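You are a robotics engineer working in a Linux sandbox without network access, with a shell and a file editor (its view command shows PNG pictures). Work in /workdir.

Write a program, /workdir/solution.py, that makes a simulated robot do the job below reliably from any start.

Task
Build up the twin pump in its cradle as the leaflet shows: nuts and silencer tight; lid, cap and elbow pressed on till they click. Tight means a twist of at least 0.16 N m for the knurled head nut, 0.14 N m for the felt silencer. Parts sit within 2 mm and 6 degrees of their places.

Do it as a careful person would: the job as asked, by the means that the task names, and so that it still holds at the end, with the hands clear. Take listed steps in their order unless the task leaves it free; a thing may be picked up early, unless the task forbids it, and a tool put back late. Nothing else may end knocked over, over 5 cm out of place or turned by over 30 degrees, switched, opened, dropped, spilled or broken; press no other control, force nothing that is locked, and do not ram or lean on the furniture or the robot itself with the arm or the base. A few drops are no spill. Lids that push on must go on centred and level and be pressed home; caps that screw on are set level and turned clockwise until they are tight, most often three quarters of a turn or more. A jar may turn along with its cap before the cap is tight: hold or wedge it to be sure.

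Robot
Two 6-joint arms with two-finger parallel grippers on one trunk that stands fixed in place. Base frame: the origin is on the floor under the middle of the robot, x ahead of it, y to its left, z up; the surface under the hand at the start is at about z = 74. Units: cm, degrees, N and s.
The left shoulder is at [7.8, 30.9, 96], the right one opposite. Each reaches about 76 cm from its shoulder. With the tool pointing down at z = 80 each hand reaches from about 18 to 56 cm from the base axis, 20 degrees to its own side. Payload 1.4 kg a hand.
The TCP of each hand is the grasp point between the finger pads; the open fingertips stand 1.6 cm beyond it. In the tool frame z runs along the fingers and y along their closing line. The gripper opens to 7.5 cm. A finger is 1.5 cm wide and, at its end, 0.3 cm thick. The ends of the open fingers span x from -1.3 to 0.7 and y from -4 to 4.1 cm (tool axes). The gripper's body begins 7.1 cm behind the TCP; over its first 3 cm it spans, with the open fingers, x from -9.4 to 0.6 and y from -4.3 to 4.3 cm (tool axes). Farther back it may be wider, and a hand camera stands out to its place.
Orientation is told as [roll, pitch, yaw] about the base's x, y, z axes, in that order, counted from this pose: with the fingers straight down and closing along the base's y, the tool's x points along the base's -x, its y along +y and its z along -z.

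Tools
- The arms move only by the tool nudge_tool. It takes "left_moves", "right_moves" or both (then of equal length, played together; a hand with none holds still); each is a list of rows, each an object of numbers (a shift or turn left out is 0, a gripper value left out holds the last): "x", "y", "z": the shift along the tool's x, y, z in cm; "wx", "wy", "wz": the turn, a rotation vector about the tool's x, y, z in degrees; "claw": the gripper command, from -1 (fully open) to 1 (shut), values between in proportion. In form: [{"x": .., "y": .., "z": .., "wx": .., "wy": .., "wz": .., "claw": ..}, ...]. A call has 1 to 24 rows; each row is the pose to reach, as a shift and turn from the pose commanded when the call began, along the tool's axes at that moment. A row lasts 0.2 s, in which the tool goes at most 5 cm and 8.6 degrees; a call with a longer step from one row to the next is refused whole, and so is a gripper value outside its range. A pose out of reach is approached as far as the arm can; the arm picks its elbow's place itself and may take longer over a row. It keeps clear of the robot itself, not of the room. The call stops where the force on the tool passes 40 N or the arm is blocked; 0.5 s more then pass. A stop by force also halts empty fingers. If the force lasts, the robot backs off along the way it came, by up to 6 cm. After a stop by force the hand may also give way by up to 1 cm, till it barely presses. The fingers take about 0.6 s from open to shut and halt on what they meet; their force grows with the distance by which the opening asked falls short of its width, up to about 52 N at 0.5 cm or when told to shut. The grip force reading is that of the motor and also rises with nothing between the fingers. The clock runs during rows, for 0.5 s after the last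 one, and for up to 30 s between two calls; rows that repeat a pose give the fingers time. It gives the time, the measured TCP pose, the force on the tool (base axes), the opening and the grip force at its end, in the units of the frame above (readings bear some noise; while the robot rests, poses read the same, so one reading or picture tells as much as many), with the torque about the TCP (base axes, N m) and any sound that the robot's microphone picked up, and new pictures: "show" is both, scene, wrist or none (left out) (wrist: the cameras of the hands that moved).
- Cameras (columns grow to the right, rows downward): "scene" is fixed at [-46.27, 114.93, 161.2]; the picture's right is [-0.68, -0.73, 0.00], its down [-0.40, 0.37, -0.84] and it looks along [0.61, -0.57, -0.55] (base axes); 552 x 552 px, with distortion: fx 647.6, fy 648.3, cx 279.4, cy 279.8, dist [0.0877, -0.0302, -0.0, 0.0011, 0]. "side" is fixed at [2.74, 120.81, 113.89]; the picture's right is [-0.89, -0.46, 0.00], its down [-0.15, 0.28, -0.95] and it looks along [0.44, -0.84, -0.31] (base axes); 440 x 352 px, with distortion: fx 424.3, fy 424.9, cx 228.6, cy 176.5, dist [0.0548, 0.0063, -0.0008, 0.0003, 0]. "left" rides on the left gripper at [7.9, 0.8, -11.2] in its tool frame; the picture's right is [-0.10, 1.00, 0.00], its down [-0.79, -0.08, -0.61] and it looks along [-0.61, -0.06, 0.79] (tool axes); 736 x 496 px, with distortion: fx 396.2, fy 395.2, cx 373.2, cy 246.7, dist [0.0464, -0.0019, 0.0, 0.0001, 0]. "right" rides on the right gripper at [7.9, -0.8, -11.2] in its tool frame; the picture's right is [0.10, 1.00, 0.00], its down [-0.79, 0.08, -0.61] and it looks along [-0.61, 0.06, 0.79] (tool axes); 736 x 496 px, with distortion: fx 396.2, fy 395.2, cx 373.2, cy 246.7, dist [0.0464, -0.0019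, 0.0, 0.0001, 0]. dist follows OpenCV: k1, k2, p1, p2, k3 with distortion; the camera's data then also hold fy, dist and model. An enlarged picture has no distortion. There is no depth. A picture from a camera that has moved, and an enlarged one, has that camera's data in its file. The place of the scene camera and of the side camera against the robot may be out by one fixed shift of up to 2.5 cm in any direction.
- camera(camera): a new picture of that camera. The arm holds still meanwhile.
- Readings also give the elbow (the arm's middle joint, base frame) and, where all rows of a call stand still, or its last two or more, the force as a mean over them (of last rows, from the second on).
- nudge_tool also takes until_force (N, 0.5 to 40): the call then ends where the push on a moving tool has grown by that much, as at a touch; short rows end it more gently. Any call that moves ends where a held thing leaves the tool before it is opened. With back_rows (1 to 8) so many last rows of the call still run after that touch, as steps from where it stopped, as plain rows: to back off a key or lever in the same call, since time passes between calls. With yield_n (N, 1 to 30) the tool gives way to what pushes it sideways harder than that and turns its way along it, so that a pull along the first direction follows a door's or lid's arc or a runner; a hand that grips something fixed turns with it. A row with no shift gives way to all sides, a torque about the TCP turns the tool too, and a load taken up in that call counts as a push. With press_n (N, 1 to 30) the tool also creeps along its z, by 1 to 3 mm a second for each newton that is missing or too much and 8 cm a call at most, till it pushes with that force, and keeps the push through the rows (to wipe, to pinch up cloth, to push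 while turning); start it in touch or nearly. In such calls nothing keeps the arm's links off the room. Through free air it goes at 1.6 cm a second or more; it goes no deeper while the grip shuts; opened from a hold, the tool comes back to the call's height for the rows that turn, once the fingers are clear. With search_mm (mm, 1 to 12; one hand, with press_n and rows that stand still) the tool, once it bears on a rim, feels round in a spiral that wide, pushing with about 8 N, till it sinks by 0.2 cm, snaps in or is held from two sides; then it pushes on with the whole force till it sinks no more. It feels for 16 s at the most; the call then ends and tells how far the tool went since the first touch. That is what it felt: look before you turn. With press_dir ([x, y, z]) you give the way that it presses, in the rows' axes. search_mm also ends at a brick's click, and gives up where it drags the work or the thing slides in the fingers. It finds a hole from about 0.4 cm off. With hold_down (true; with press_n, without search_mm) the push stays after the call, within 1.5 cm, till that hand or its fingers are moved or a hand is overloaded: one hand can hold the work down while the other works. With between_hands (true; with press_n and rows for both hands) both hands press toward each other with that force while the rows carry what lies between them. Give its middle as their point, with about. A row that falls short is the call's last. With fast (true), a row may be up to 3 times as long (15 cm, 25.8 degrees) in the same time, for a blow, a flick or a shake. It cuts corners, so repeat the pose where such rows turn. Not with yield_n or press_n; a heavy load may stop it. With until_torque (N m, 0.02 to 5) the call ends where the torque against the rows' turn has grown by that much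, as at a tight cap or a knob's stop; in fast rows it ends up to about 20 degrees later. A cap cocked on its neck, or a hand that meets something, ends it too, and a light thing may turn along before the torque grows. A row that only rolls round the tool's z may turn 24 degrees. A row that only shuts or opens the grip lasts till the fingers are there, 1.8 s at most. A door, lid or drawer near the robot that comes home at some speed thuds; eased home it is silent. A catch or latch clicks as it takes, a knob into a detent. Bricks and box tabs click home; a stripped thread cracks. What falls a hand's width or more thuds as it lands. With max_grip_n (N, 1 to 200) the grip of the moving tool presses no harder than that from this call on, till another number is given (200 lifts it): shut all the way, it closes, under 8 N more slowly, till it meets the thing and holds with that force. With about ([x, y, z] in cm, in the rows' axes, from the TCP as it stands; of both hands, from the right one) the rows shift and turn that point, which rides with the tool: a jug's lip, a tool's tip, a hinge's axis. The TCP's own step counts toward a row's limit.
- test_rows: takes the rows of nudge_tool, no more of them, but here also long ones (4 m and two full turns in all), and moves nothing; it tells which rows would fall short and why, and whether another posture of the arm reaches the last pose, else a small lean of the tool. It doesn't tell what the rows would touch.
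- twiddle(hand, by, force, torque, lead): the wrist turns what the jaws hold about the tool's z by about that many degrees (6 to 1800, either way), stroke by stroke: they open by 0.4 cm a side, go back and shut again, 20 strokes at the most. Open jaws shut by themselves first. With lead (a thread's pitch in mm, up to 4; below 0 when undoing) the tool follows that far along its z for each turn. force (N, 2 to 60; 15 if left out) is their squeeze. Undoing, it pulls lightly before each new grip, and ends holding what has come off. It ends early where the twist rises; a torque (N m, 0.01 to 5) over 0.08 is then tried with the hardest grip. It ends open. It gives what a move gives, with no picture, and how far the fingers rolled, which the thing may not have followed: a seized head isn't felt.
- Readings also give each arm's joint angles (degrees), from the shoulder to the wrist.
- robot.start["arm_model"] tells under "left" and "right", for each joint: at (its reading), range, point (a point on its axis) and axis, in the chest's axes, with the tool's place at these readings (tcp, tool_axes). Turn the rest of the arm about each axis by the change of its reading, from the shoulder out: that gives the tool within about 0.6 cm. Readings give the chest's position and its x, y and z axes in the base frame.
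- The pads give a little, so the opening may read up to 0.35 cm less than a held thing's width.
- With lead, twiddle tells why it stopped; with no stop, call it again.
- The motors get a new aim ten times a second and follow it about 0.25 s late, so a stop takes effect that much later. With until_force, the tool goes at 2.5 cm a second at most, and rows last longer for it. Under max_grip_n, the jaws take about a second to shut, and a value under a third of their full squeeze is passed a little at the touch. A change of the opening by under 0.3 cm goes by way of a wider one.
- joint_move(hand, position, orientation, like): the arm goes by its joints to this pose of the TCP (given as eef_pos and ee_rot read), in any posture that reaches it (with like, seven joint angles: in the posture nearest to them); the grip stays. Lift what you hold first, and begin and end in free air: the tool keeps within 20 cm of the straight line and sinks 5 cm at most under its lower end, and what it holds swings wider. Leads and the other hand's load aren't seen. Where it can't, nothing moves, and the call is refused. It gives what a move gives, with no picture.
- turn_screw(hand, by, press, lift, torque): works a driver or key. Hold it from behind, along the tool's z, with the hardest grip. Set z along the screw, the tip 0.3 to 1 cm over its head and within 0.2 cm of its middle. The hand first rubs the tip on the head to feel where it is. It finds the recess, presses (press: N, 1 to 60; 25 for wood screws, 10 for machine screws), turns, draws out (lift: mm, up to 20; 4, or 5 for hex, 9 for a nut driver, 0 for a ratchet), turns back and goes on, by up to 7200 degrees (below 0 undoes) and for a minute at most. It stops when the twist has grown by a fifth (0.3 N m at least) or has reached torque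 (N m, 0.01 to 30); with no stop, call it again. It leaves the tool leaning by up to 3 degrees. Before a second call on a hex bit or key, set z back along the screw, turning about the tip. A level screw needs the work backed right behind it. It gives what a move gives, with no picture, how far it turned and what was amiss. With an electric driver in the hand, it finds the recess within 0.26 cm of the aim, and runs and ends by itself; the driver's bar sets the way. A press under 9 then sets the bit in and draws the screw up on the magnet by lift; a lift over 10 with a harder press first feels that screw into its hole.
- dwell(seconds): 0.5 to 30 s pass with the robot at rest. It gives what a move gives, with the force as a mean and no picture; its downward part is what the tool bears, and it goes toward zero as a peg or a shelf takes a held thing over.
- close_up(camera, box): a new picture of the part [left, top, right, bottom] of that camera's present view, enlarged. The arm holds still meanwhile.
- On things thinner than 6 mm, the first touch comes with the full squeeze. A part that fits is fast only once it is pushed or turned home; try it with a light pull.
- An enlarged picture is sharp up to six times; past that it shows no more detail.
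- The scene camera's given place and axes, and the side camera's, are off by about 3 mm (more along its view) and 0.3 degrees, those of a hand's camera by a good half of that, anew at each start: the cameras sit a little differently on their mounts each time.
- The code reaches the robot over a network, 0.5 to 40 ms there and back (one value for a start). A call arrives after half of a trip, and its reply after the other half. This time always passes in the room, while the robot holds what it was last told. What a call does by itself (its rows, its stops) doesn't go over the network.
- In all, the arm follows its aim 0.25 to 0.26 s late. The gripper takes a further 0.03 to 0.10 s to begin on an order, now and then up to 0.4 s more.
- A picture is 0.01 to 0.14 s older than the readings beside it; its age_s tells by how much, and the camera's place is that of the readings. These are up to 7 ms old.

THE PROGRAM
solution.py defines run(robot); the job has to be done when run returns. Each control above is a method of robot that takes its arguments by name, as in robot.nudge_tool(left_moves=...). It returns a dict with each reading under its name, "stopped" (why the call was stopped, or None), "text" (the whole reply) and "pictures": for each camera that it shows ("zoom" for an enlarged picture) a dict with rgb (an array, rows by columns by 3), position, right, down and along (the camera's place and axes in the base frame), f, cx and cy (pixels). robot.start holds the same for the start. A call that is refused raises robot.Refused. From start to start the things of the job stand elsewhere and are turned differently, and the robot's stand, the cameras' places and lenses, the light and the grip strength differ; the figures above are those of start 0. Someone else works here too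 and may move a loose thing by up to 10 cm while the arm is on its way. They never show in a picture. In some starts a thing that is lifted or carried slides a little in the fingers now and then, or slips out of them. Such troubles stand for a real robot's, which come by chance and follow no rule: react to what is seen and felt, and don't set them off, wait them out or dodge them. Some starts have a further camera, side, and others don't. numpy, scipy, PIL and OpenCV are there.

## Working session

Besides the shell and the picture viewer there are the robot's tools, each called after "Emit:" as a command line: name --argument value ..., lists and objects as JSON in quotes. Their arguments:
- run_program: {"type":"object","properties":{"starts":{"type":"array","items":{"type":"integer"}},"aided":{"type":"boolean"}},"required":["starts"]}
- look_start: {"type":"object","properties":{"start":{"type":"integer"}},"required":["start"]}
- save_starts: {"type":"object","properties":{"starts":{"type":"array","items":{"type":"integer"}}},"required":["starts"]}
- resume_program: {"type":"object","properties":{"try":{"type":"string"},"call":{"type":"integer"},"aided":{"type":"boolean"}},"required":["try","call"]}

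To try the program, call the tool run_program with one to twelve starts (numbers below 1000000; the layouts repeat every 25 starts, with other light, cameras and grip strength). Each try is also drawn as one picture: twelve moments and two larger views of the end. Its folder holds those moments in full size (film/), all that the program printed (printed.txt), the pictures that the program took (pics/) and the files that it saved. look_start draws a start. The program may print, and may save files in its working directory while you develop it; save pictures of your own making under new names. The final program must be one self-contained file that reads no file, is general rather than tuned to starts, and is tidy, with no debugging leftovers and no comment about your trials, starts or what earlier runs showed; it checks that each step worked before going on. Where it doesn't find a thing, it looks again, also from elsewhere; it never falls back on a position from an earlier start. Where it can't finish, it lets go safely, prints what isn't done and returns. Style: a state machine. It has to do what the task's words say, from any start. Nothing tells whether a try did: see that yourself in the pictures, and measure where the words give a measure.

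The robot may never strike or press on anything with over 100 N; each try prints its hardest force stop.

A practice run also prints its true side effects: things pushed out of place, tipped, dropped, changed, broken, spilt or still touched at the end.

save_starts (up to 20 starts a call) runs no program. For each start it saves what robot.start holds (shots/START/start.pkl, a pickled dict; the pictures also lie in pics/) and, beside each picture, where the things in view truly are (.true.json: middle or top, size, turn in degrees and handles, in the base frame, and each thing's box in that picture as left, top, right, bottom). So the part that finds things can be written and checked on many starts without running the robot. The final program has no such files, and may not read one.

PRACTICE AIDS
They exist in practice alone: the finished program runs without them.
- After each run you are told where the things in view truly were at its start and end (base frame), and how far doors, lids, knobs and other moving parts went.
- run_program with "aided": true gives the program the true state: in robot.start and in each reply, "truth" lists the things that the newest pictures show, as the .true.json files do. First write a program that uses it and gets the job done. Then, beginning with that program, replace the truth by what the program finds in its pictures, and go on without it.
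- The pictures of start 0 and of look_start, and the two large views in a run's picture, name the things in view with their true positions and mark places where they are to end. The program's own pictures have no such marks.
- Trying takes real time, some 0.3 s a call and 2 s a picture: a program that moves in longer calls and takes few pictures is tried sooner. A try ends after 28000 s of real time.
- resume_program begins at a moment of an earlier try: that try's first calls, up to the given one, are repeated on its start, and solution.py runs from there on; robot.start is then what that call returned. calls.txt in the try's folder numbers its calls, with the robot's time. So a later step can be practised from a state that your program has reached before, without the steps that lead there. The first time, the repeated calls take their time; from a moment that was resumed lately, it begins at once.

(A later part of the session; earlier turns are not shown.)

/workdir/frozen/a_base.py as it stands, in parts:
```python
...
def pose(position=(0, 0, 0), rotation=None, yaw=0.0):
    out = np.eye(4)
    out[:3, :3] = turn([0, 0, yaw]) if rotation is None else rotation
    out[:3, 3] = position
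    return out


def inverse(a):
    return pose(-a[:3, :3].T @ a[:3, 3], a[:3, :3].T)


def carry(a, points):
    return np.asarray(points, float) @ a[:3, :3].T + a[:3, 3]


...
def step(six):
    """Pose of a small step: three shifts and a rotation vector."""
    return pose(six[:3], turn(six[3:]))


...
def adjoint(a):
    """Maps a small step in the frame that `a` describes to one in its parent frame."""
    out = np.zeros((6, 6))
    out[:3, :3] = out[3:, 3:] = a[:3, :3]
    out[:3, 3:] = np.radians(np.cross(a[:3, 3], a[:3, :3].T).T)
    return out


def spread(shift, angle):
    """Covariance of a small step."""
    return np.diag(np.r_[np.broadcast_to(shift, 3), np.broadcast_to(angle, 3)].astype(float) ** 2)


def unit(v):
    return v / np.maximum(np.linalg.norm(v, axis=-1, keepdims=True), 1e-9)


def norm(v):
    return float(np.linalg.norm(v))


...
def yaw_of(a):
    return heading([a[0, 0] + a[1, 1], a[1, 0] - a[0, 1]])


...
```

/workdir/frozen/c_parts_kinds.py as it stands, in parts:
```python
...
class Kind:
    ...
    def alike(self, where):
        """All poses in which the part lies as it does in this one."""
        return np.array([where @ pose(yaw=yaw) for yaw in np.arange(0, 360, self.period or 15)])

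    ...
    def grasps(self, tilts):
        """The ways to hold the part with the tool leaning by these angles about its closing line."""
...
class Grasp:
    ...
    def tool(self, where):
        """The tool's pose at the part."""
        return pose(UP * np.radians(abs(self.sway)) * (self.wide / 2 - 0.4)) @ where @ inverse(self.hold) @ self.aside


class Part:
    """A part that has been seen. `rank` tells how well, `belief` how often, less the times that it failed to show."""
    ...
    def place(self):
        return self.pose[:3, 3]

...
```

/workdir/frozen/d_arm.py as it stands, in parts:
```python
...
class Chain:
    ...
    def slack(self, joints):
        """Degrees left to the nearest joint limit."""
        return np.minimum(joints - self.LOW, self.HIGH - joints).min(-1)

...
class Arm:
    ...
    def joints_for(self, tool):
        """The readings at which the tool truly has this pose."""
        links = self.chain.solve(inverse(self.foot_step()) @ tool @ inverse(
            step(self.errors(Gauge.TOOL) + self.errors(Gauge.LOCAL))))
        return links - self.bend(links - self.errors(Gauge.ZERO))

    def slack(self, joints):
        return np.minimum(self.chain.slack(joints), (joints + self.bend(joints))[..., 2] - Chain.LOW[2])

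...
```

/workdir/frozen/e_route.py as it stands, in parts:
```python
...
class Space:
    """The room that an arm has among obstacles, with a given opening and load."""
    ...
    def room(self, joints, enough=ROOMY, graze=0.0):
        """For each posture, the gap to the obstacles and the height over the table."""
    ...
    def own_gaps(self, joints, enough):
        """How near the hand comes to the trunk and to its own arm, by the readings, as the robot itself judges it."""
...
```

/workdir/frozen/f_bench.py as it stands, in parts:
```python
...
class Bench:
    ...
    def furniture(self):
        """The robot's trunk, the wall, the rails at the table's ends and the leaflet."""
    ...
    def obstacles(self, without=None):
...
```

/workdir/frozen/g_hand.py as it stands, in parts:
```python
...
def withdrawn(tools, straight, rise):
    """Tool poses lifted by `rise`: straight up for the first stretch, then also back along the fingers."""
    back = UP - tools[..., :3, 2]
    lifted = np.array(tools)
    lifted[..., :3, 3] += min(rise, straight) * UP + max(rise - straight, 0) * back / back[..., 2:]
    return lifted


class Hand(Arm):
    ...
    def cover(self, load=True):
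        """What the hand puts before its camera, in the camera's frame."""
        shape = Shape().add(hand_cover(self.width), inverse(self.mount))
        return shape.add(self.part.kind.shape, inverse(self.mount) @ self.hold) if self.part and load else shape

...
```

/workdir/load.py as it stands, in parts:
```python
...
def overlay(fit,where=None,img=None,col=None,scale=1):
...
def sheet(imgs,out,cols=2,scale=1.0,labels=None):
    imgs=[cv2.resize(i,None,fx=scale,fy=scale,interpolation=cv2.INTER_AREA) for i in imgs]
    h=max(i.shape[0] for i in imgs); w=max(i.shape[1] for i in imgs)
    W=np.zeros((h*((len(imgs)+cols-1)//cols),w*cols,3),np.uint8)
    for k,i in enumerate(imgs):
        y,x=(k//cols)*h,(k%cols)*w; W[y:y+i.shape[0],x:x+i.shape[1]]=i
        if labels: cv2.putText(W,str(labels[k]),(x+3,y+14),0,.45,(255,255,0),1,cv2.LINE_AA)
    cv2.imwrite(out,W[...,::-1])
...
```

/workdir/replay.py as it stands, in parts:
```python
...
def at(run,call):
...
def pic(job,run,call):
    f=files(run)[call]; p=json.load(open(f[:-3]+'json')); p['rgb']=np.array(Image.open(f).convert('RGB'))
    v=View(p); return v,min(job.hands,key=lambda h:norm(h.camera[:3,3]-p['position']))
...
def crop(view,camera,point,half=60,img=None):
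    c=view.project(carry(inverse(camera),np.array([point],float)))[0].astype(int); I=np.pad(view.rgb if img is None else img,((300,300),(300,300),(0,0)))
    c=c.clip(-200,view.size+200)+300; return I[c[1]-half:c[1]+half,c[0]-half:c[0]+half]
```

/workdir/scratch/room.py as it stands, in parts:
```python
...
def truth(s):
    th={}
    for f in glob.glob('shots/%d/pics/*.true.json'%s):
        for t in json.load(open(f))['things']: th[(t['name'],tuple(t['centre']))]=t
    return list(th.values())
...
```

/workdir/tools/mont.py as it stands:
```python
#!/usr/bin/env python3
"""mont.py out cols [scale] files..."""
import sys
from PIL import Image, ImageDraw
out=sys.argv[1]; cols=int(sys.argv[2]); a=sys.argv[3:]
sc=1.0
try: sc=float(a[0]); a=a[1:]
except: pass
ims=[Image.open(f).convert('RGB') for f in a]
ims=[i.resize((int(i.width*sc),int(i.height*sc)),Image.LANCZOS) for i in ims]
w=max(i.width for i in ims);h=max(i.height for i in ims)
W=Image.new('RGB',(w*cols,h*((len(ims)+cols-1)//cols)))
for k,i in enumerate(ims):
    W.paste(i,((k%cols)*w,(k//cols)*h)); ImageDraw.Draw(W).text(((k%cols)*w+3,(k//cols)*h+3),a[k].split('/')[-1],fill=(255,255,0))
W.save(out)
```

```bash
cd /workdir && cat src/b_vision.py
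```

```text
# ---------------------------------------------------------------- shapes and their fit to pictures

def outline(length, width, radius=0.0, centre=(0, 0), corners=6):
    """Counter-clockwise corner points of a rounded rectangle."""
    points = []
    for quarter, (sx, sy) in enumerate(((1, 1), (-1, 1), (-1, -1), (1, -1))):
        for angle in np.linspace(0, np.pi / 2, corners if radius else 1) + quarter * np.pi / 2:
            points.append([sx * (length / 2 - radius) + radius * np.cos(angle),
                           sy * (width / 2 - radius) + radius * np.sin(angle)])
    return np.array(points) + centre


def circle(radius, centre=(0, 0), corners=48):
    angles = np.arange(corners) * 2 * np.pi / corners
    return radius * np.c_[np.cos(angles), np.sin(angles)] + centre


def at_height(points, z):
    return np.c_[points, np.full(len(points), float(z))]


class Solid:
    """A convex body."""

    def __init__(self, planes, corners):
        self.planes, self.corners = planes, corners
        self.low, self.high = corners.min(0), corners.max(0)
        self.centre = (self.low + self.high) / 2
        self.radius = np.linalg.norm(corners - self.centre, axis=1).max()


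class Shape:
    """Edges that show in a picture, and convex solids that hide edges."""

    def __init__(self, spacing=0.25, contrast=1.0):
        self.spacing, self.contrast = spacing, contrast
        self.points, self.tangents = np.zeros((0, 3)), np.zeros((0, 3))
        self.posts, self.solids = [], []

    def line(self, corners, closed=False):
        corners = np.array(corners, float)
        if closed:
            corners = np.r_[corners, corners[:1]]
        run = np.r_[0, np.cumsum(np.linalg.norm(np.diff(corners, axis=0), axis=1))]
        count = max(int(run[-1] / self.spacing + 0.37), 14 if closed else 2)
        marks = (np.arange(count) + 0.5) * run[-1] / count

        def along(s):
            return np.stack([np.interp(s, run, c) for c in corners.T], 1)
        self.points = np.r_[self.points, along(marks)]
        self.tangents = np.r_[self.tangents, unit(along(marks + 0.02) - along(marks - 0.02))]
        return self

    def loop(self, points, z):
        return self.line(at_height(points, z), closed=True)

    def ring(self, radius, z, centre=(0, 0)):
        return self.loop(circle(radius, centre), z)

    def post(self, radius, start, end):
        """A round bar, of which the two flanks show."""
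        self.posts.append((radius, np.array(start, float), np.array(end, float)))
        return self

    def solid(self, corners):
        corners = np.array(corners, float)
        self.solids.append(Solid(np.unique(ConvexHull(corners).equations.round(4), axis=0), corners))
        return self

    def prism(self, points, low, high):
        return self.solid(np.r_[at_height(points, low), at_height(points, high)])

    def block(self, points, low, high):
        return self.prism(points, low, high).loop(points, low).loop(points, high)

    def column(self, radius, low, high, centre=(0, 0)):
        self.post(radius, (*centre, low), (*centre, high))
        return self.prism(circle(radius, centre, 20), low, high)

    def add(self, other, where=np.eye(4), edges=True):
        rotation, shift = where[:3, :3], where[:3, 3]
        if edges:
            self.points = np.r_[self.points, carry(where, other.points)]
            self.tangents = np.r_[self.tangents, other.tangents @ rotation.T]
            self.posts += [(r, carry(where, a), carry(where, b)) for r, a, b in other.posts]
        for solid in other.solids:
            normals = solid.planes[:, :3] @ rotation.T
            self.solids.append(Solid(np.c_[normals, solid.planes[:, 3] - normals @ shift], carry(where, solid.corners)))
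        return self

    def hides(self, eye, points, grow=-0.03):
        """Tells for each point whether a solid lies between it and the eye."""
        hidden = np.zeros(len(points), bool)
        rays = points - eye
        directions = unit(rays)
        for solid in self.solids:
            planes, offset = solid.planes, solid.centre - eye
            near = np.flatnonzero(~hidden & (offset @ offset - (directions @ offset) ** 2 < (solid.radius + 0.3) ** 2))
            if not len(near):
                continue
            rate = rays[near] @ planes[:, :3].T
            rate[np.abs(rate) < 1e-9] = 1e-9
            cross = (grow - planes[:, :3] @ eye - planes[:, 3]) / rate
            enter = np.where(rate < 0, cross, 0).max(1)
            leave = np.where(rate > 0, cross, 1).min(1)
            hidden[near] = np.maximum(enter, 0) < np.minimum(leave, 1)
        return hidden

    def edges(self, eye):
        """Points and tangents of all edges as seen from the eye, hidden ones included."""
        points, tangents = [self.points], [self.tangents]
        for radius, start, end in self.posts:
            axis = unit(end - start)
            toward = eye - start - axis * ((eye - start) @ axis)
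            ratio = min(radius / max(norm(toward), 1e-6), 1.0)
            toward = unit(toward)
            count = max(int(norm(end - start) / self.spacing + 0.37), 2)
            spine = start + np.outer((np.arange(count) + 0.5) / count, end - start)
            for side in (-1, 1):
                points.append(spine + radius * (ratio * toward + side * np.sqrt(1 - ratio ** 2) * np.cross(axis, toward)))
                tangents.append(np.tile(axis, (count, 1)))
        return np.concatenate(points), np.concatenate(tangents)

    def gaps(self, centres, radii, enough):
        """How far each ball is from the solids, at least; gaps wider than `enough` are not told apart."""
        flat = centres.reshape(-1, 3)
        radii = np.broadcast_to(radii, centres.shape[:-1]).ravel()
        gaps = np.full(len(flat), float(enough))
        low, high = flat.T - radii - enough, flat.T + radii + enough
        lowest, highest = low.min(1), high.max(1)
        for solid in self.solids:
            if (lowest > solid.high).any() or (highest < solid.low).any():
                continue
            near = np.flatnonzero((low[2] < solid.high[2]) & (low[1] < solid.high[1]) & (high[1] > solid.low[1]))
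            near = near[(low[0, near] < solid.high[0]) & (high[0, near] > solid.low[0])]
            outside = (flat[near] @ solid.planes[:, :3].T + solid.planes[:, 3]).max(1)
            beyond = np.maximum(np.maximum(solid.low - flat[near], flat[near] - solid.high), 0)
            outside = np.where(outside > 0, np.maximum(outside, np.linalg.norm(beyond, axis=1)), outside)
            gaps[near] = np.minimum(gaps[near], outside - radii[near])
        return gaps.reshape(centres.shape[:-1])


class View:
    """One picture with its lens."""

    BINS = 8

    def __init__(self, picture):
        self.rgb = np.ascontiguousarray(picture["rgb"], np.uint8)
        self.size = np.array(self.rgb.shape[1::-1])
        self.focal = np.array([picture["f"], picture.get("fy", picture["f"])], float)
        self.centre = np.array([picture["cx"], picture["cy"]], float)
        self.dist = np.array(picture.get("dist", np.zeros(5)), float)
        self.stated = pose(picture["position"], Rotation.from_matrix(
            np.c_[picture["right"], picture["down"], picture["along"]]).as_matrix())
        self._slopes = self._distances = self._colours = None

    def project(self, points):
        depth = np.maximum(points[..., 2], 0.5)
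        x, y = points[..., 0] / depth, points[..., 1] / depth
        if self.dist.any():
            k1, k2, p1, p2, _ = self.dist
            r2 = np.minimum(x * x + y * y, 3.0)
            gain = 1 + r2 * (k1 + k2 * r2) + 2 * (p2 * x + p1 * y)
            x, y = x * gain + p2 * r2, y * gain + p1 * r2
        return np.stack([x * self.focal[0] + self.centre[0], y * self.focal[1] + self.centre[1]], -1)

    def rays(self, pixels):
        flat = (np.asarray(pixels, float).reshape(-1, 1, 2) - self.centre) / self.focal
        flat = cv2.undistortPoints(flat, np.eye(3), self.dist)[:, 0]
        return np.c_[flat, np.ones(len(flat))]

    def holds(self, pixels, border=3):
        x, y = pixels[..., 0], pixels[..., 1]
        return (x > border) & (y > border) & (x < self.size[0] - 1 - border) & (y < self.size[1] - 1 - border)

    def colours(self):
        """For each colour name, how well each pixel fits it, from 0 to 1."""
        if self._colours is None:
            red, green, blue = cv2.split(cv2.GaussianBlur(self.rgb.astype(np.float32), (0, 0), 0.9))
            light = (red + green + blue) / 3 + 6
            greens = np.array([(green - red) / 0.42, (green - blue) / 0.2]) / light
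            greenish = greens.min(0)[::4, ::4] > 0.3
            if greenish.mean() > 0.25:
                greens /= np.median(greens[:, ::4, ::4][:, greenish], axis=1).clip(0.55, 1)[:, None, None]
            greenness = greens.min(0)
            level = light / self.mat_light(light, greenness > 0.55)
            warmth, redness = (np.minimum(red, green) - blue) / light, (red - green) / light

            def over(value, low, high):
                return np.clip((value - low) / (high - low), 0, 1)
            maps = {"mat": over(greenness, 0.35, 0.65) * over(level, 0.25, 0.45),
                    "red": over(redness, 0.35, 0.7) * over(warmth, 0.4, 0.25),
                    "copper": over(redness, 0.2, 0.4) * over(warmth, 0.15, 0.3),
                    "yellow": over(warmth, 0.15, 0.4) * over(redness, 0.6, 0.4) * over(redness, -0.15, -0.03),
                    "blue": over((blue - np.maximum(red, green)) / light, 0.12, 0.35)}
            maps["plain"] = 1 - np.max(list(maps.values()), 0)
            maps["dark"] = np.maximum(maps["plain"] * over(level, 1.3, 0.9), over(level, 0.7, 0.5))
            maps["light"] = maps["plain"] * over(level, 0.9, 1.3)
            maps["paper"] = over(level, 1.1, 1.5) * over((red - blue) / light, -0.12, -0.04)
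            self._colours = maps
        return self._colours

    def mat_light(self, light, mat):
        """How bright the mat is about each pixel, so that things in the shade keep their colours."""
        usual = np.median(light[mat]) if mat.mean() > 0.03 else 75.0
        total, weight = (cv2.GaussianBlur(values[::4, ::4].astype(np.float32), (0, 0), 7) for values in (light * mat, mat))
        return cv2.resize(((total + 0.05 * usual) / (weight + 0.05)).clip(0.55 * usual, usual), tuple(self.size.tolist()))

    def colour(self, name, pixels):
        """How well these pixels fit a colour, or miss it if its name begins with "not"."""
        cells = np.rint(pixels.clip(0, self.size - 1)).astype(int)
        values = self.colours()[name.split()[-1]][cells[..., 1], cells[..., 0]]
        return 1 - values if name.startswith("not") else values

    def slopes(self):
        """Colour gradients along the columns and the rows, scaled so that 1 is a faint edge."""
        if self._slopes is None:
            light = cv2.GaussianBlur(np.sqrt(self.rgb.astype(np.float32) + 12), (0, 0), 0.9)
            mixed = cv2.transform(light, np.array([[.58, .58, .58], [1.2, -1.2, 0], [.6, .6, -1.2]], np.float32))
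            gx, gy = (cv2.Sobel(mixed, cv2.CV_32F, *order, scale=0.125) for order in ((1, 0), (0, 1)))
            grain = np.median(np.linalg.norm(gx[::4, ::4], axis=2))
            scale = 1 / max(0.045, 2.5 * grain)
            self._slopes = gx * scale, gy * scale
        return self._slopes

    def distances(self):
        """For each edge direction, the distance to the nearest edge of that direction, at half size."""
        if self._distances is None:
            gx, gy = self.slopes()
            xx, yy, xy = (gx * gx).sum(2), (gy * gy).sum(2), (gx * gy).sum(2)
            angle = 0.5 * np.arctan2(2 * xy, xx - yy)
            strength = np.sqrt(np.hypot(2 * xy, xx - yy)) * 100
            found = cv2.Canny(*((strength * f(angle)).clip(-3e4, 3e4).astype(np.int16) for f in (np.cos, np.sin)),
                              110, 200, L2gradient=True)
            rows, columns = np.nonzero(found)
            bins = angle[rows, columns] * self.BINS / np.pi
            maps = []
            for k in range(self.BINS):
                free = np.ones((self.size[::-1] + 1) // 2, np.uint8)
                alike = np.abs(wrap(bins - k, self.BINS)) < 0.9
                free[rows[alike] // 2, columns[alike] // 2] = 0
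                maps.append(np.minimum(cv2.distanceTransform(free, cv2.DIST_L2, 3) * 2, 255).astype(np.uint8))
            self._distances = np.array(maps)
        return self._distances

    def peaks(self, pixels, normals, reach, contrast=1.0, count=4):
        """The nearest strong edges along each normal: their offsets and their weights."""
        offsets = np.arange(-reach, reach + 1, dtype=np.float32)
        grid = (pixels[:, None] + offsets[None, :, None] * normals[:, None]).astype(np.float32)
        tangent = (normals[:, None, ::-1] * [1.5, -1.5]).astype(np.float32)
        gx, gy = (sum(cv2.remap(g, grid + k * tangent, None, cv2.INTER_LINEAR) for k in (-1, 0, 1)) / 3
                  for g in self.slopes())
        nx, ny = normals[:, 0, None, None], normals[:, 1, None, None]
        power = np.sqrt(((gx * nx + gy * ny) ** 2).sum(2))
        aside = np.sqrt(((gy * nx - gx * ny) ** 2).sum(2))
        left, middle, right = power[:, :-2], power[:, 1:-1], power[:, 2:]
        clean = np.maximum(middle - 1.6 * aside[:, 1:-1], 0)
        weight = ((middle > left) & (middle >= right)) * clean ** 2 / (clean ** 2 + 1.5 * contrast ** 2)
        weight *= 0.6 + 0.4 * middle / (middle.max(1, keepdims=True) + 1e-6)
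        place = offsets[1:-1] + 0.5 * (right - left) / np.maximum(2 * middle - left - right, 1e-6)
        best = np.argsort(-weight * np.exp(-(offsets[1:-1] / reach) ** 2), axis=1)[:, :count]
        return np.take_along_axis(place.clip(-reach, reach), best, 1), np.take_along_axis(weight, best, 1)


class Fit:
    """The pose of a shape in a camera's frame, from the edges in one picture.

    `guess` is the expected pose and `doubt` its covariance, as a step in the shape's frame.
    `cover` holds solids, in the camera's frame, that may hide the shape.
    """

    def __init__(self, view, shape, guess, doubt, cover=None):
        self.view, self.shape, self.cover = view, shape, cover
        self.guess, self.doubt = guess, doubt
        self.pose, self.info = guess, np.zeros((6, 6))
        self.score, self.count, self.rank = 0.0, 0, -9.0
        self.measured = np.zeros(6)

    def visible(self, where):
        eye = inverse(where)[:3, 3]
        points, tangents = self.shape.edges(eye)
        seen = carry(where, points)
        keep = np.flatnonzero((seen[:, 2] > 2) & self.view.holds(self.view.project(seen)))
        keep = keep[~self.shape.hides(eye, points[keep])]
        if self.cover is not None:
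            keep = keep[~self.cover.hides(np.zeros(3), seen[keep], 0.06)]
        return points[keep], tangents[keep]

    def linearise(self, where, points, tangents):
        """Pixels of the edge points, their normals, and how the pixels move with a step."""
        seen = carry(where, points)
        pixels = self.view.project(seen)
        by_shift = np.stack([(self.view.project(seen + 0.01 * axis) - pixels) / 0.01 for axis in where[:3, :3].T], 2)
        by_turn = np.radians(np.cross(points[:, None], by_shift))
        normals = unit(np.einsum("nij,nj->ni", by_shift, tangents))[:, ::-1] * [1, -1]
        return pixels, normals, np.concatenate([by_shift, by_turn], 2)

    def search(self, keep=3, tries=1500):
        """Scatters poses over the doubt and returns those that lie best on the picture's edges."""
        points, tangents = self.visible(self.guess)
        if len(points) < 12:
            return []
        random = np.random.default_rng(0)
        some = random.permutation(len(points))[:160]
        points, tangents = points[some], tangents[some]
        _, normals, moves = self.linearise(self.guess, points, tangents)
        root = np.linalg.cholesky(self.doubt)
        _, gains, axes = np.linalg.svd((moves @ root).reshape(-1, 6) / np.sqrt(len(points)), full_matrices=False)
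        maps = self.view.distances()
        bins = np.rint(np.arctan2(normals[:, 1], normals[:, 0]) * View.BINS / np.pi).astype(int) % View.BINS
        draws = np.r_[np.zeros((1, 6)), random.normal(size=(tries, 6)) * 1.2]
        blur = max(gains[0] * 0.5, 4.0)
        while True:
            steps = draws @ axes @ root.T
            moved = points @ Rotation.from_rotvec(steps[:, 3:], degrees=True).as_matrix().transpose(0, 2, 1)
            pixels = self.view.project(carry(self.guess, moved + steps[:, None, :3]))
            cell = (pixels.clip(0, self.view.size - 1) / 2).astype(int)
            miss = np.where(self.view.holds(pixels), maps[bins, cell[..., 1], cell[..., 0]] / blur, 0.8)
            cost = np.minimum(miss, 1).mean(1) + 0.003 * (draws ** 2).sum(1)
            order = np.argsort(cost)
            if blur <= 4.0:
                break
            blur = max(blur * 0.55, 4.0)
            parents = draws[order[:40]]
            jitter = random.normal(size=(tries // 2, 6)) * np.minimum(0.6 * blur / gains, 0.5)
            draws = np.r_[parents, parents[np.arange(tries // 2) % 40] + jitter]
        chosen = []
        for k in order[:200]:
            if len(chosen) < keep and all(norm((draws[k] - draws[j]) * gains) > 5 for j in chosen):
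                chosen.append(k)
        return [self.guess @ step(steps[k]) for k in chosen]

    def refine(self, where, blurs=(4.0, 2.2, 1.2)):
        """Pulls the edges onto the picture from this pose, and keeps the result if it is the best so far."""
        stiffness = np.linalg.inv(self.doubt)
        points, tangents = self.visible(where)
        for blur in blurs:
            if blur == blurs[-1]:
                points, tangents = self.visible(where)
            if len(points) < 12:
                return self
            pixels, normals, moves = self.linearise(where, points, tangents)
            rows = np.einsum("ni,nij->nj", normals, moves)
            places, weights = self.view.peaks(pixels, normals, int(3 * blur + 3), self.shape.contrast)
            offset, change = step_of(inverse(self.guess) @ where), np.zeros(6)
            for _ in range(6):
                miss = places - (rows @ change)[:, None]
                match = weights * np.exp(-0.5 * (miss / blur) ** 2)
                share = match / (match.sum(1, keepdims=True) + 0.15)
                scale = min(1.0, 60 / len(points)) / blur ** 2
                info = scale * rows.T @ (rows * share.sum(1)[:, None])
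                pull = scale * rows.T @ (share * places).sum(1)
                change = np.linalg.solve(info + stiffness, pull - stiffness @ offset)
            where = where @ step(change)
        score = float(np.minimum(match.max(1) / 0.6, 1).mean())
        total = offset + change
        rank = score * len(points) / (len(points) + 15) - 0.003 * total @ stiffness @ total
        if rank > self.rank:
            self.pose, self.info, self.score, self.count, self.rank = where, info, score, len(points), rank
            self.measured = pull + info @ offset
        return self

    def run(self, keep=3, tries=1500):
        self.refine(self.guess)
        for start in self.search(keep, tries) if keep else ():
            self.refine(start)
        return self.temper() if self.count else self

    def temper(self):
        """Allows for small errors of the shape's own measures, which tell most on its distance."""
        eye = inverse(self.pose)[:3, 3]
        points = self.visible(self.pose)[0]
        if len(points):
            size = max(np.sqrt(points.var(0).sum()), 0.5)
            ray = np.r_[eye - points.mean(0), 0, 0, 0] * 0.01 / size
            damping = np.linalg.inv(np.eye(6) + self.info @ (np.outer(ray, ray) + spread(0.005, 0.3 / size)))
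            self.info, self.measured = damping @ self.info, damping @ self.measured
            self.pose = self.guess @ step(self.left @ self.measured)
        return self

    @property
    def left(self):
        """The covariance of the fitted pose."""
        return np.linalg.inv(self.info + np.linalg.inv(self.doubt))

    @property
    def offset(self):
        return step_of(inverse(self.guess) @ self.pose)




class Paint:
    """The colours of a thing: groups of points in its frame, each with the colour that should show there.

    A group may hold several sets of points; each of its points then needs the colour in one set only.
    """

    def __init__(self, *groups):
        self.groups = [(name, np.array(sets, float), enough) for name, enough, *sets in groups]

    def match(self, view, poses, hidden=None, count=None):
        """For poses in the camera's frame: how well the worst group fits, and the share of points in view."""
        worst, shown = np.ones(len(poses)), np.ones(len(poses))
        for name, sets, enough in self.groups[:count]:
            alive = np.flatnonzero(worst > 0.3)
            points = sets @ poses[alive, None, :3, :3].transpose(0, 1, 3, 2) + poses[alive, None, None, :3, 3]
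            pixels = view.project(points)
            seen = view.holds(pixels) & (points[..., 2] > 3)
            if hidden is not None:
                cells = pixels.clip(0, view.size - 1).astype(int)
                seen &= ~hidden[cells[..., 1], cells[..., 0]]
            values, seen = view.colour(name, pixels).max(1), seen.all(1)
            mean = ((values * seen).sum(1) + 0.27) / (seen.sum(1) + 0.3)
            worst[alive] = np.minimum(worst[alive], np.minimum(mean / enough, 1) * (0.85 + 0.15 * mean))
            shown[alive] = np.minimum(shown[alive], seen.mean(1))
        return worst, shown
```

```bash
cd /workdir && awk '$1>=796 && $1<=809' runs/029_start140/log.txt | grep -E "settle|fit reed" | sed -E 's/ +/ /g' | cut -c1-120; echo; awk '$1>=590 && $1<=640' runs/029_start127/log.txt | sed -E 's/ +/ /g' | cut -c1-150 | grep -v "scan\|fit pump" | head -30; ls runs/029_start127/ov | awk -F_ '$1>=596 && $1<=625' | tr '\n' ' '
```

```text
 797 906.5 fit reed valve 0.98 138 [0.22 0. 0.01 0.11 0.09 0.49]
 799 909.3 fit reed valve 0.95 129 [-0.02 0.09 0.01 0.11 0.01 0.1 ]
 802 912.0 settle True [-0.04 0.08 -0.1 -0.01 0.44 -0.11]
 805 914.2 settle False [-0.05 0.13 -0.35 0.15 0.58 -0.03]
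 809 918.3 fit reed valve 0.87 91 [ 0.01 -0.02 -0.03 0.07 0.13 -0.08]

 590 727.5 sink 0.60 0.39 [ 0.08 5.89 16.59 -0.59 0.87 -0.39] [ 3.6 -1.2 2.9] 2
 591 728.3 sink 0.60 0.76 [ 0.03 5.84 15.84 -0.58 1.16 -0.41] [-0.3 0.7 1.8] 2
 592 729.0 sink 0.54 0.40 [-0.02 5.95 15.44 -0.59 1.16 -0.26] [2.1 0. 4.1] 2
 593 730.0 bear [0. 0. 0.] [-0. 5.84 15.42 -0.63 1.21 -0.41] [-3. 0.2 0. ] 2
 593 730.0 RELEASE gasket cpu 137
 594 730.9 grip 6.20 -> 6.22 0.00
 595 732.6 CHECK gasket cpu 137
 596 733.8 grip 7.50 -> 7.48 0.00
 597 733.8 fit gasket 0.98 194 [-0.01 -0.11 0.03 -0.09 0.22 0.27]
 597 733.8 seated True [-0.01 5.89 14.93] 0.24
 597 733.8 FITTED gasket [-0.01 5.89 14.93 -0.09 0.22 0.27]
 597 733.8 CHOOSE gasket cpu 137
 597 733.8 APPROACH gasket right gasket at [ 57.4 -20.9] tilt 15 cost 3.3 -> [39.5 0.9] cpu 139
 599 739.9 grip 7.10 -> 7.11 0.00
 602 743.7 fit gasket 0.99 215 [ 0.2 0.16 -0.07 0. 0.28 -0.15]
 602 743.7 TAKE gasket cpu 141
 604 747.1 fit gasket 0.99 227 [ 0.01 -0.05 -0.02 -0.02 0.15 0.05]
 606 749.3 settle True [-0.08 0.01 -0.08 0.31 0.04 0.08]
 609 751.7 settle False [-0.29 -0.05 -0.25 0.41 0.03 0.09]
 610 752.6 grip 6.10 -> 6.12 0.20
 611 753.8 grip 0.00 -> 0.01 37.30
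 612 754.9 grip 7.10 -> 7.08 0.10
 612 754.9 TROUBLE take
 612 754.9 RECOVER gasket cpu 142
 613 755.8 bear [0. 0. 0.] [ 22.22 51.99 100.55] [-1.3 0. -1.1] 2
 614 756.8 grip 7.50 -> 7.48 0.00
 615 757.7 bear [0. 0. 0.] [ 58.35 -21.16 76.06] [-5.3 -1.4 0.1] 0
 616 758.8 grip 7.50 -> 7.48 0.00
 617 761.0 CHOOSE gasket cpu 142
 617 761.0 APPROACH gasket right gasket at [ 57.7 -20.8] tilt 20 cost 3.4 -> [39.5 -1.1] cpu 143
0597_gasket.jpg 0597_pump.jpg 0601_pump.jpg 0602_gasket.jpg 0604_gasket.jpg 0620_pump.jpg 0621_gasket.jpg 
```

```bash
cd /workdir && R=runs/029_start127; ./py tools/mont.py tmp.png 2 0.8 $R/ov/0604_gasket.jpg $R/ov/0621_gasket.jpg; awk '/^#605 /,/^#613 /' $R/texts.txt | grep -E "^#|right_wrist_force|right_eef|right_width|heard" | paste - - - - | cut -c1-220;  awk '$1>=618 && $1<=700' $R/log.txt | sed -E 's/ +/ /g' | cut -c1-150 | grep -v "scan\|fit pump" | head -20; ./py - <<'E'
import json,glob,os
fs=sorted(glob.glob('runs/029_start127/ck/*.truth.json'),key=lambda f:int(os.path.basename(f).split('.')[0]))
for f in fs[-4:]:
    for t in json.load(open(f)):
        if 'gasket' in t['name']: print(os.path.basename(f),t)
E
sed -n '/def gasket_shape/,/^def /p;/def reed_shape/,/^def /p' src/c_parts.py
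```

```text
#605 nudge_tool {'right_moves': 2}	right_eef_pos: [57.21, -21.09, 77.9]	right_wrist_force: [-5.8, -1.5, 1.3]	right_width: 7.11
#606 nudge_tool {'right_moves': 1}	right_eef_pos: [57.06, -21.26, 77.54]	right_wrist_force: [1.3, 0.4, 1.2]	right_width: 7.11
#607 nudge_tool {'right_moves': 1}	right_eef_pos: [56.99, -21.16, 76.87]	right_wrist_force: [8.6, 1.2, 0.8]	right_width: 7.11
#608 nudge_tool {'right_moves': 1}	right_eef_pos: [57.11, -21.24, 77.09]	right_wrist_force: [-13.8, -2.1, 0.8]	right_width: 7.11
#609 nudge_tool {'right_moves': 1}	right_eef_pos: [57.27, -21.22, 77.42]	right_wrist_force: [-2.2, -0.4, -0.4]	right_width: 7.11
#610 nudge_tool {'right_moves': 1}	right_eef_pos: [57.32, -21.23, 77.61]	right_wrist_force: [2.4, 0.6, 2.0]	right_width: 6.12
#611 nudge_tool {'right_moves': 1}	right_eef_pos: [57.37, -21.42, 77.57]	right_wrist_force: [2.7, -0.7, 0.7]	right_width: 0.01
#612 nudge_tool {'right_moves': 1}	right_eef_pos: [57.27, -21.43, 77.54]	right_wrist_force: [3.2, 0.0, 0.6]	right_width: 7.08
#613 nudge_tool {'left_moves': 2}			
 618 763.8 grip 7.10 -> 7.03 0.10
 621 765.4 fit gasket 0.98 180 [-0.21 1.94 -0. 0.15 -0.1 9.15]
 621 765.4 CHOOSE gasket cpu 145
 621 765.4 TROUBLE choose
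 621 765.4 RECOVER gasket cpu 146
 622 769.1 bear [0. 0. 0.] [ 22.24 52. 100.56] [-1.4 -0.3 -0.8] 2
 623 770.0 grip 7.50 -> 7.48 0.10
 624 771.0 bear [0. 0. 0.] [ 56.95 -20.91 83.94] [4.7 0.2 0.2] 0
 625 772.1 grip 7.50 -> 7.46 0.10
 625 772.1 CHOOSE gasket cpu 146
 627 778.3 TROUBLE choose
 627 778.3 RECOVER gasket cpu 151
 628 781.9 bear [0. 0. 0.] [ 22.28 51.97 100.56] [0.1 1.2 1. ] 2
 629 782.8 grip 7.50 -> 7.48 0.00
 630 783.8 bear [0. 0. 0.] [ 40.5 -28. 96.89] [-2.5 0.2 -1.8] 0
 631 784.7 grip 7.50 -> 7.46 0.00
 631 784.7 CHOOSE gasket cpu 151
 635 796.6 TROUBLE choose
 635 796.6 GIVE_UP gasket cpu 158
 636 800.1 bear [0. 0. 0.] [ 22.23 51.98 100.55] [-0.7 0. -0.9] 2
478.truth.json {'name': 'head gasket', 'centre': [40.5, 63.0, 75.8], 'size': [5.6, 8.8, 0.3], 'yaw': -90.0, 'tilt': 0, 'foot_top_z': [75.7, 76.0]}
478.truth.json {'name': 'head gasket', 'centre': [57.0, -21.0, 75.8], 'size': [5.6, 8.8, 0.3], 'yaw': -90.0, 'tilt': 0, 'foot_top_z': [75.7, 76.0]}
512.truth.json {'name': 'head gasket', 'centre': [40.5, 63.0, 75.8], 'size': [5.6, 8.8, 0.3], 'yaw': -90.0, 'tilt': 0, 'foot_top_z': [75.7, 76.0]}
512.truth.json {'name': 'head gasket', 'centre': [57.0, -21.0, 75.8], 'size': [5.6, 8.8, 0.3], 'yaw': -90.0, 'tilt': 0, 'foot_top_z': [75.7, 76.0]}
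553.truth.json {'name': 'head gasket', 'centre': [40.5, 63.0, 75.8], 'size': [5.6, 8.8, 0.3], 'yaw': -90.0, 'tilt': 0, 'foot_top_z': [75.7, 76.0]}
553.truth.json {'name': 'head gasket', 'centre': [57.0, -21.0, 75.8], 'size': [5.6, 8.8, 0.3], 'yaw': -90.0, 'tilt': 0, 'foot_top_z': [75.7, 76.0]}
597.truth.json {'name': 'head gasket', 'centre': [43.0, 26.9, 89.3], 'size': [5.6, 8.8, 0.3], 'yaw': -90.0, 'tilt': 0, 'foot_top_z': [89.2, 89.5]}
597.truth.json {'name': 'head gasket', 'centre': [57.0, -21.0, 75.8], 'size': [5.6, 8.8, 0.3], 'yaw': -90.0, 'tilt': 0, 'foot_top_z': [75.7, 76.0]}
def reed_shape():
    shape = Shape(0.15).block(outline(3.41, 1.2, 0.31), 0, 0.77).loop(outline(0.8, 2.81, 0.39), 0.19)
    return shape.prism(outline(0.9, 2.9, 0.4, corners=3), 0, 0.15).ring(0.25, 0.77, (1, 0)).ring(0.25, 0.77, (-1, 0))


def gasket_shape():
def gasket_shape():
    shape = Shape(0.25).loop(PLAN, 0).loop(PLAN, 0.29).loop(outline(4.76, 3.57, 0.4), 0.29)
    for sign in (-1, 1):
        shape.prism(PLAN[PLAN[:, 0] * sign > 0].tolist() + [(2.38 * sign, 2.8), (2.38 * sign, -2.8)], 0, 0.29)
        shape.prism(outline(6, 1.0, 0, (0, 2.3 * sign)), 0, 0.29).ring(0.36, 0.29, (3.4 * sign, 0))
    return shape


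def head_shape():
```

View /workdir/tmp.png

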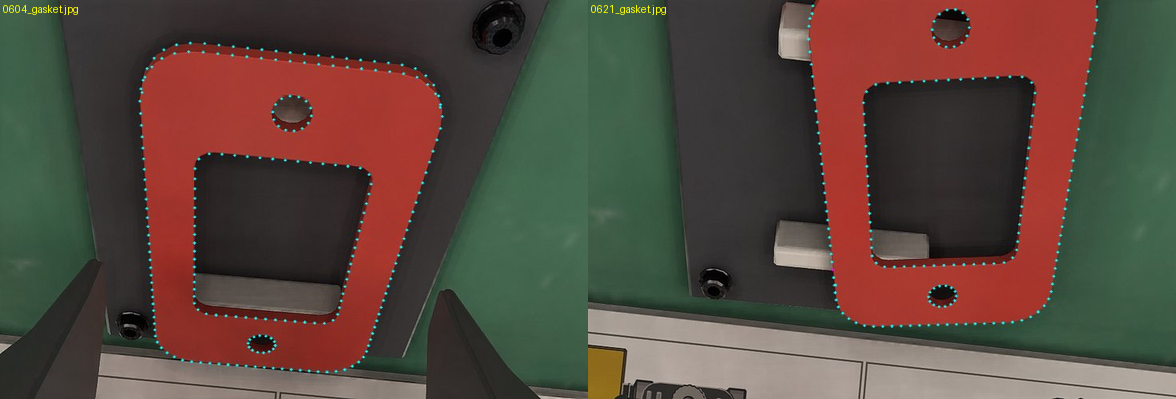

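```bash
cd /workdir && cat > scratch/why.py <<'E'
from replay import *
run,call=sys.argv[1],int(sys.argv[2])
job=at(run,call); kind=job.step.kind
parts=[p for p in job.bench.loose if p.kind is kind]
if len(sys.argv)>3: parts=[Part(kind,pose([float(sys.argv[3]),float(sys.argv[4]),TABLE],yaw=float(sys.argv[5])))]; job.bench.loose+=parts
for part in parts:
    print(part.place,yaw_of(part.pose),part.rest,part.belief)
    ob=job.bench.obstacles(part)
    for h in job.hands:
        out=[]
        for g in kind.grasps(range(-30,56,10)):
            for way in kind.alike(part.level):
                t=g.tool(way); js=np.array([h.joints_for(withdrawn(t,1.5,z)) for z in (0,4,8.5)])
                sl=h.slack(js).min()
                if sl<-5: continue
                sp=Space(h,ob,g.wide); gap=sp.room(js,1.2,2.0); own=sp.own_gaps(js,1.2).min()
                out.append((g.tilt,g.width,round(yaw_of(way)),round(sl),round(gap[0].min(),1),round(gap[1].min(),1),round(own,1)))
        print(h.side,out)
print([(p.kind.name,p.place[:2].round().tolist()) for p in job.bench.loose if norm(p.place-parts[0].place)<16], job.bench.furniture().solids[-1].low,job.bench.furniture().solids[-1].high)
E
./py scratch/why.py 029_start127 621 | sed 's/np.float64//g'; ls runs/029_start135/ck | sort -n | tail -8 | tr '\n' ' '; grep -E "scan" runs/029_start135/log.txt | awk '$1>530' | head -8 | cut -c1-140
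```

```text
534.pkl 536.pkl 541.pkl 545.pkl 549.pkl 575.pkl 579.pkl 584.pkl  533  652.0    scan 12 sure 12 []
 544  664.0    scan 13 sure 12 [('reed valve', [18.0, -9.0])]
 553  708.9    scan 11 sure 11 []
 556  713.3    scan 11 sure 11 []
 560  724.9    scan 11 sure 11 []
 562  729.2    scan 11 sure 11 []
 564  733.9    scan 11 sure 11 []
 566  738.2    scan 11 sure 11 []Traceback (most recent call last):
  File "/workdir/scratch/why.py", line 19, in <module>
    print([(p.kind.name,p.place[:2].round().tolist()) for p in job.bench.loose if norm(p.place-parts[0].place)<16], job.bench.furniture().solids[-1].low,job.bench.furniture().solids[-1].high)
                                                                                               ~~~~~^^^
IndexError: list index out of range
```

```bash
cd /workdir && ./py scratch/why.py 029_start127 620 | sed 's/np.float64//g';  sed -i 's/job.bench.loose+=parts/parts[0].rest=float(sys.argv[6]); parts[0].pose=parts[0].level; job.bench.loose=[p for p in job.bench.loose if p.kind is not kind]+parts/' scratch/why.py; ./py scratch/why.py 029_start127 620 57.5 -18.9 9 1.7 | sed 's/np.float64//g'; ./py scratch/why.py 029_start135 541 18.5 -8.6 -60 0 | sed 's/np.float64//g'
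```

```text
[ 57.68 -20.83  75.7 ] 0.12252910655099936 1.7 4
left []
right [(20, 5.6, 0, 35, (1.0), (3.5), (1.2)), (30, 5.6, 0, 57, (1.0), (3.4), (1.2)), (40, 5.6, 0, 72, (1.0), (3.2), (1.2)), (50, 5.6, 0, 60, (1.0), (2.5), (1.2))]
[('gasket', [58.0, -21.0])] [ 62.77 -37.52  74.  ] [ 86.94   5.57 101.  ]
[ 57.5 -18.9  75.7] 9.0 1.7 1
left []
right [(20, 5.6, 9, 35, (0.0), (3.5), (1.2)), (30, 5.6, 9, 57, (0.0), (3.4), (1.2)), (40, 5.6, 9, 72, (0.0), (3.2), (1.2)), (50, 5.6, 9, 59, (0.0), (2.5), (1.2))]
[('nut', [48.0, -7.0]), ('gasket', [58.0, -19.0])] [ 62.77 -37.52  74.  ] [ 86.94   5.57 101.  ]
[18.5 -8.6 74. ] -59.99999999999999 0.0 1
left [(-30, 3.41, -60, 35, (-0.3), (0.9), (-0.3)), (-30, 3.41, 120, 14, (-7.1), (0.9), (-7.1)), (-20, 3.41, -60, 31, (-0.6), (1.3), (-0.6)), (-20, 3.41, 120, 23, (-6.1), (1.3), (-6.1)), (-10, 3.41, -60, 27, (-1.5), (1.6), (-1.5)), (-10, 3.41, 120, 29, (-5.9), (1.6), (-5.9)), (0, 3.41, -60, 23, (-2.8), (2.0), (-2.8)), (0, 3.41, 120, 33, (-4.9), (2.0), (-4.9)), (10, 3.41, -60, 18, (-4.1), (2.0), (-4.1)), (10, 3.41, 120, 36, (-5.3), (2.0), (-5.3)), (20, 3.41, -60, 12, (-5.3), (2.0), (-5.3)), (20, 3.41, 120, 36, (-5.2), (2.0), (-5.2)), (30, 3.41, -60, 5, (-5.9), (1.8), (-5.9)), (30, 3.41, 120, 30, (-4.6), (1.8), (-4.6)), (40, 3.41, -60, -3, (-5.4), (1.7), (-5.4)), (40, 3.41, 120, 23, (-3.1), (1.7), (-3.1)), (50, 3.41, 120, 15, (-1.7), (1.0), (-1.7)), (-10, 1.2, -60, 9, (-3.1), (1.8), (-3.1)), (0, 1.2, -60, 28, (-3.7), (2.2), (-3.7)), (10, 1.2, -60, 44, (-4.4), (2.2), (-4.4)), (20, 1.2, -60, 60, (-5.0), (2.1), (-5.0)), (30, 1.2, -60, 53, (-5.6), (2.0), (-5.6)), (40, 1.2, -60, 41, (-5.5), (1.8), (-5.5)), (50, 1.2, -60, 29, (-5.7), (1.1), (-5.7))]
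right [(-30, 3.41, -60, 13, (-0.4), (0.9), (-0.4)), (-20, 3.41, -60, 25, (-0.5), (1.3), (-0.5)), (-10, 3.41, -60, 35, (-1.1), (1.6), (-1.1)), (0, 3.41, -60, 44, (-2.4), (2.0), (-2.4)), (10, 3.41, -60, 35, (-3.7), (2.0), (-3.7)), (20, 3.41, -60, 26, (-4.9), (2.0), (-4.9)), (30, 3.41, -60, 17, (-5.8), (1.8), (-5.8)), (40, 3.41, -60, 10, (-5.7), (1.7), (-5.7)), (50, 3.41, -60, 3, (-5.3), (1.0), (-5.3)), (-30, 1.2, -60, 26, (-1.1), (1.1), (-1.1)), (-30, 1.2, 120, 23, (-6.9), (1.1), (-6.9)), (-20, 1.2, -60, 24, (-1.9), (1.5), (-1.9)), (-20, 1.2, 120, 32, (-6.3), (1.5), (-6.3)), (-10, 1.2, -60, 17, (-2.6), (1.8), (-2.6)), (-10, 1.2, 120, 39, (-5.8), (1.8), (-5.8)), (0, 1.2, -60, 10, (-3.3), (2.2), (-3.3)), (0, 1.2, 120, 41, (-5.0), (2.2), (-5.0)), (10, 1.2, -60, 2, (-4.1), (2.2), (-4.1)), (10, 1.2, 120, 35, (-5.1), (2.2), (-5.1)), (20, 1.2, 120, 30, (-4.4), (2.1), (-4.4)), (30, 1.2, 120, 27, (-3.6), (2.0), (-3.6)), (40, 1.2, 120, 25, (-2.7), (1.8), (-2.7)), (50, 1.2, 120, 19, (-1.8), (1.1), (-1.8))]
[('nut', [31.0, -14.0]), ('reed valve', [18.0, -9.0])] [ 60.45 -29.21  74.  ] [ 84.62  13.91 101.  ]
```

```bash
cd /workdir && for r in runs/029_* runs/028_*; do echo $r $(stat -c %y $r/ck/0.pkl | cut -c12-16) $(stat -c %y $r/log.txt | cut -c12-16) $(tail -1 $r/log.txt | awk '{print $1,$2}') pics $(grep -cE "camera|close_up" $r/calls.txt) $(grep -oE "cpu [0-9]+" $r/log.txt | tail -1); done; grep -hE "APPROACH (elbow|silencer|capacitor)" runs/02[89]_*/log.txt | grep -v "seat" | awk '{print $4}' | sort | uniq -c; for r in runs/02[89]_*; do echo -n "$(grep -cE 'STAGE elbow' $r/log.txt)/$(grep -cE 'STAGE silencer' $r/log.txt) "; done
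```

```text
runs/029_start127 05:46 06:09 639 802.9 pics 123 cpu 158
runs/029_start129 05:47 07:13 1802 2382.7 pics 276 cpu 284
runs/029_start132 05:46 07:04 1531 2083.2 pics 260 cpu 262
runs/029_start133 05:45 06:11 676 879.2 pics 131 cpu 172
runs/029_start135 05:47 06:12 588 840.8 pics 117 cpu 226
runs/029_start136 05:45 07:11 1690 2241.5 pics 272 cpu 276
runs/029_start137 05:47 07:08 1612 2208.5 pics 254 cpu 263
runs/029_start140 05:45 06:33 1449 1537.0 pics 233 cpu 237
runs/029_start141 05:46 07:08 1711 2280.4 pics 312 cpu 309
runs/029_start145 05:47 07:16 1724 2673.8 pics 343 cpu 342
runs/029_start146 05:46 07:44 2313 4001.9 pics 559 cpu 612
runs/029_start148 05:45 06:49 1555 1927.8 pics 293 cpu 300
runs/028_start100 03:38 04:50 1719 2204.3 pics 217 cpu 214
runs/028_start101 03:38 04:53 1674 2472.0 pics 267 cpu 241
runs/028_start103 03:39 05:13 2228 2772.1 pics 279 cpu 306
runs/028_start105 03:38 04:00 639 971.5 pics 159 cpu 112
runs/028_start106 03:39 04:14 1391 1586.3 pics 196 cpu 176
runs/028_start109 03:39 04:53 1748 2291.3 pics 230 cpu 206
runs/028_start113 03:38 03:59 647 888.8 pics 105 cpu 163
runs/028_start114 03:39 04:47 1533 1980.3 pics 197 cpu 169
runs/028_start118 03:39 04:13 1490 1528.4 pics 167 cpu 136
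runs/028_start119 03:39 04:52 1661 2230.3 pics 231 cpu 205
runs/028_start122 03:39 04:57 1783 2335.0 pics 204 cpu 212
runs/028_start124 03:39 05:10 2051 3115.8 pics 435 cpu 519
     10 capacitor
     15 elbow
      1 silencer
1/1 0/0 1/0 0/0 0/0 0/0 0/0 0/0 0/0 0/0 0/0 0/0 0/0 0/0 0/0 0/0 0/0 0/0 0/0 0/0 1/0 1/0 0/0 0/0 
```

```bash
cd /workdir && cat > scratch/lies.py <<'E'
from replay import *
from scipy.optimize import minimize
def cyl(r,a,b,n=90):
    a,b=np.array(a,float),np.array(b,float); ax=unit(b-a); u=unit(np.cross(ax,[1,.1,0] if abs(ax[0])<.9 else [0,1,0])); v=np.cross(ax,u); t=np.linspace(0,2*np.pi,n,endpoint=False)[:,None]
    c=r*(np.cos(t)*u+np.sin(t)*v); return np.r_[a+c,b+c]
pts=np.r_[ELBOW.shape.solids[0].corners,cyl(.49,(0,0,0),(0,0,.73)),cyl(.74,(0,-1.86,2.02),(0,-2.12,2.02))]
for com in ([0,-.4,1.72],[0,-.25,1.65]):
    rng=np.random.default_rng(0); res={}
    for _ in range(300):
        d=unit(rng.normal(size=3)); h=lambda d:((pts-com)@d).max()
        for it in range(1500):
            e=unit(d+rng.normal(size=3)*0.012)
            if h(e)<h(d): d=e
        k=tuple((np.r_[abs(d[0]),d[1:]]*10).round()/10); res.setdefault(k,[0,d,h(d)])[0]+=1
    for k,v in sorted(res.items(),key=lambda x:-x[1][0])[:8]: print(v[0],v[1].round(2),round(v[2],2))
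    print()
E
./py scratch/lies.py; cat src/a_base.py | grep -E "^def |^[A-Z]" | cut -c1-140
```

```text
204 [ 1. -0. -0.] 0.78
42 [ 0.  1. -0.] 1.18
40 [0.   0.01 1.  ] 1.02
12 [-0. -1. -0.] 1.72
1 [-0.18 -0.61 -0.77] 1.4
1 [ 0. -0. -1.] 1.72

204 [ 1. -0. -0.] 0.78
46 [-0.  1. -0.] 1.03
36 [-0.    0.01  1.  ] 1.09
10 [ 0. -1. -0.] 1.87
4 [-0. -0. -1.] 1.65

Lengths are in cm and angles in degrees. Poses are 4 x 4 matrices.
TABLE = 74.0
BED = TABLE + 0.3
UP = np.array([0.0, 0.0, 1.0])
DOWNWARD = np.diag([-1.0, 1.0, -1.0])
def turn(vector):
def turn_of(matrix):
def pose(position=(0, 0, 0), rotation=None, yaw=0.0):
def inverse(a):
def carry(a, points):
def shifted(a, shift):
def swung(point, vector):
def between(start, goal):
def step(six):
def step_of(a):
def adjoint(a):
def spread(shift, angle):
def unit(v):
def norm(v):
def wrap(angle, period=360.0):
def heading(v):
def yaw_of(a):
def tilt_of(a):
def level_dir(angle):
def leaning(yaw, tilt):
```

```bash
cd /workdir && cat > scratch/fit6.py <<'E'
from replay import *
dev.QUIET[0]=1
run,call=sys.argv[1],int(sys.argv[2]); x,y=float(sys.argv[3]),float(sys.argv[4]); kind={'elbow':ELBOW,'silencer':SILENCER,'nut':NUT}[sys.argv[5]]
job=at(run,call); view,hand=pic(job,run,call); cam=hand.camera
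mid=np.array([0,-.4,1.7]) if kind is ELBOW else np.array([0,0,kind.height/2])
res=[]
for R in Rotation.random(260,random_state=1).as_matrix():
    z=-((kind.hull-mid)@R.T)[:,2].min()
    c=pose([x,y,TABLE+z],R); guess=c@pose(-mid)
    lever=adjoint(pose(mid)); 
    D=lever@(np.kron(np.eye(2),R.T)@spread([.5,.5,.12],[12,12,12])@np.kron(np.eye(2),R))@lever.T
    f=Fit(view,kind.shape,inverse(cam)@guess,D,hand.cover()).run(1,300); res.append((f.score,f))
res.sort(key=lambda r:-r[0]); ims=[]
for s,f in res[:6]:
    P=cam@f.pose; print(round(s,2),f.count,'down',(-P[2,:3]).round(2),'mid',carry(P,mid).round(2),'low',round(carry(P,kind.hull)[:,2].min(),2)); ims.append(crop(view,cam,carry(P,mid),150,overlay(f)))
sheet(ims,'tmp.png',6,0.7)
E
./py scratch/fit6.py 029_start145 1446 38.9 4.4 elbow
```

```text
0.54 191 down [ 0.24 -0.66  0.71] mid [40.72  4.11 75.92] low 74.0
0.46 169 down [-0.57 -0.82 -0.07] mid [40.36  3.57 75.44] low 73.63
0.46 195 down [ 0.32 -0.61  0.73] mid [40.72  4.17 75.97] low 74.11
0.44 177 down [-0.67 -0.38  0.64] mid [40.44  4.35 75.27] low 73.74
0.43 168 down [-0.56 -0.82 -0.08] mid [40.48  3.71 75.81] low 74.0
0.41 221 down [ 0.68 -0.01  0.74] mid [40.21  4.99 75.52] low 74.23
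```

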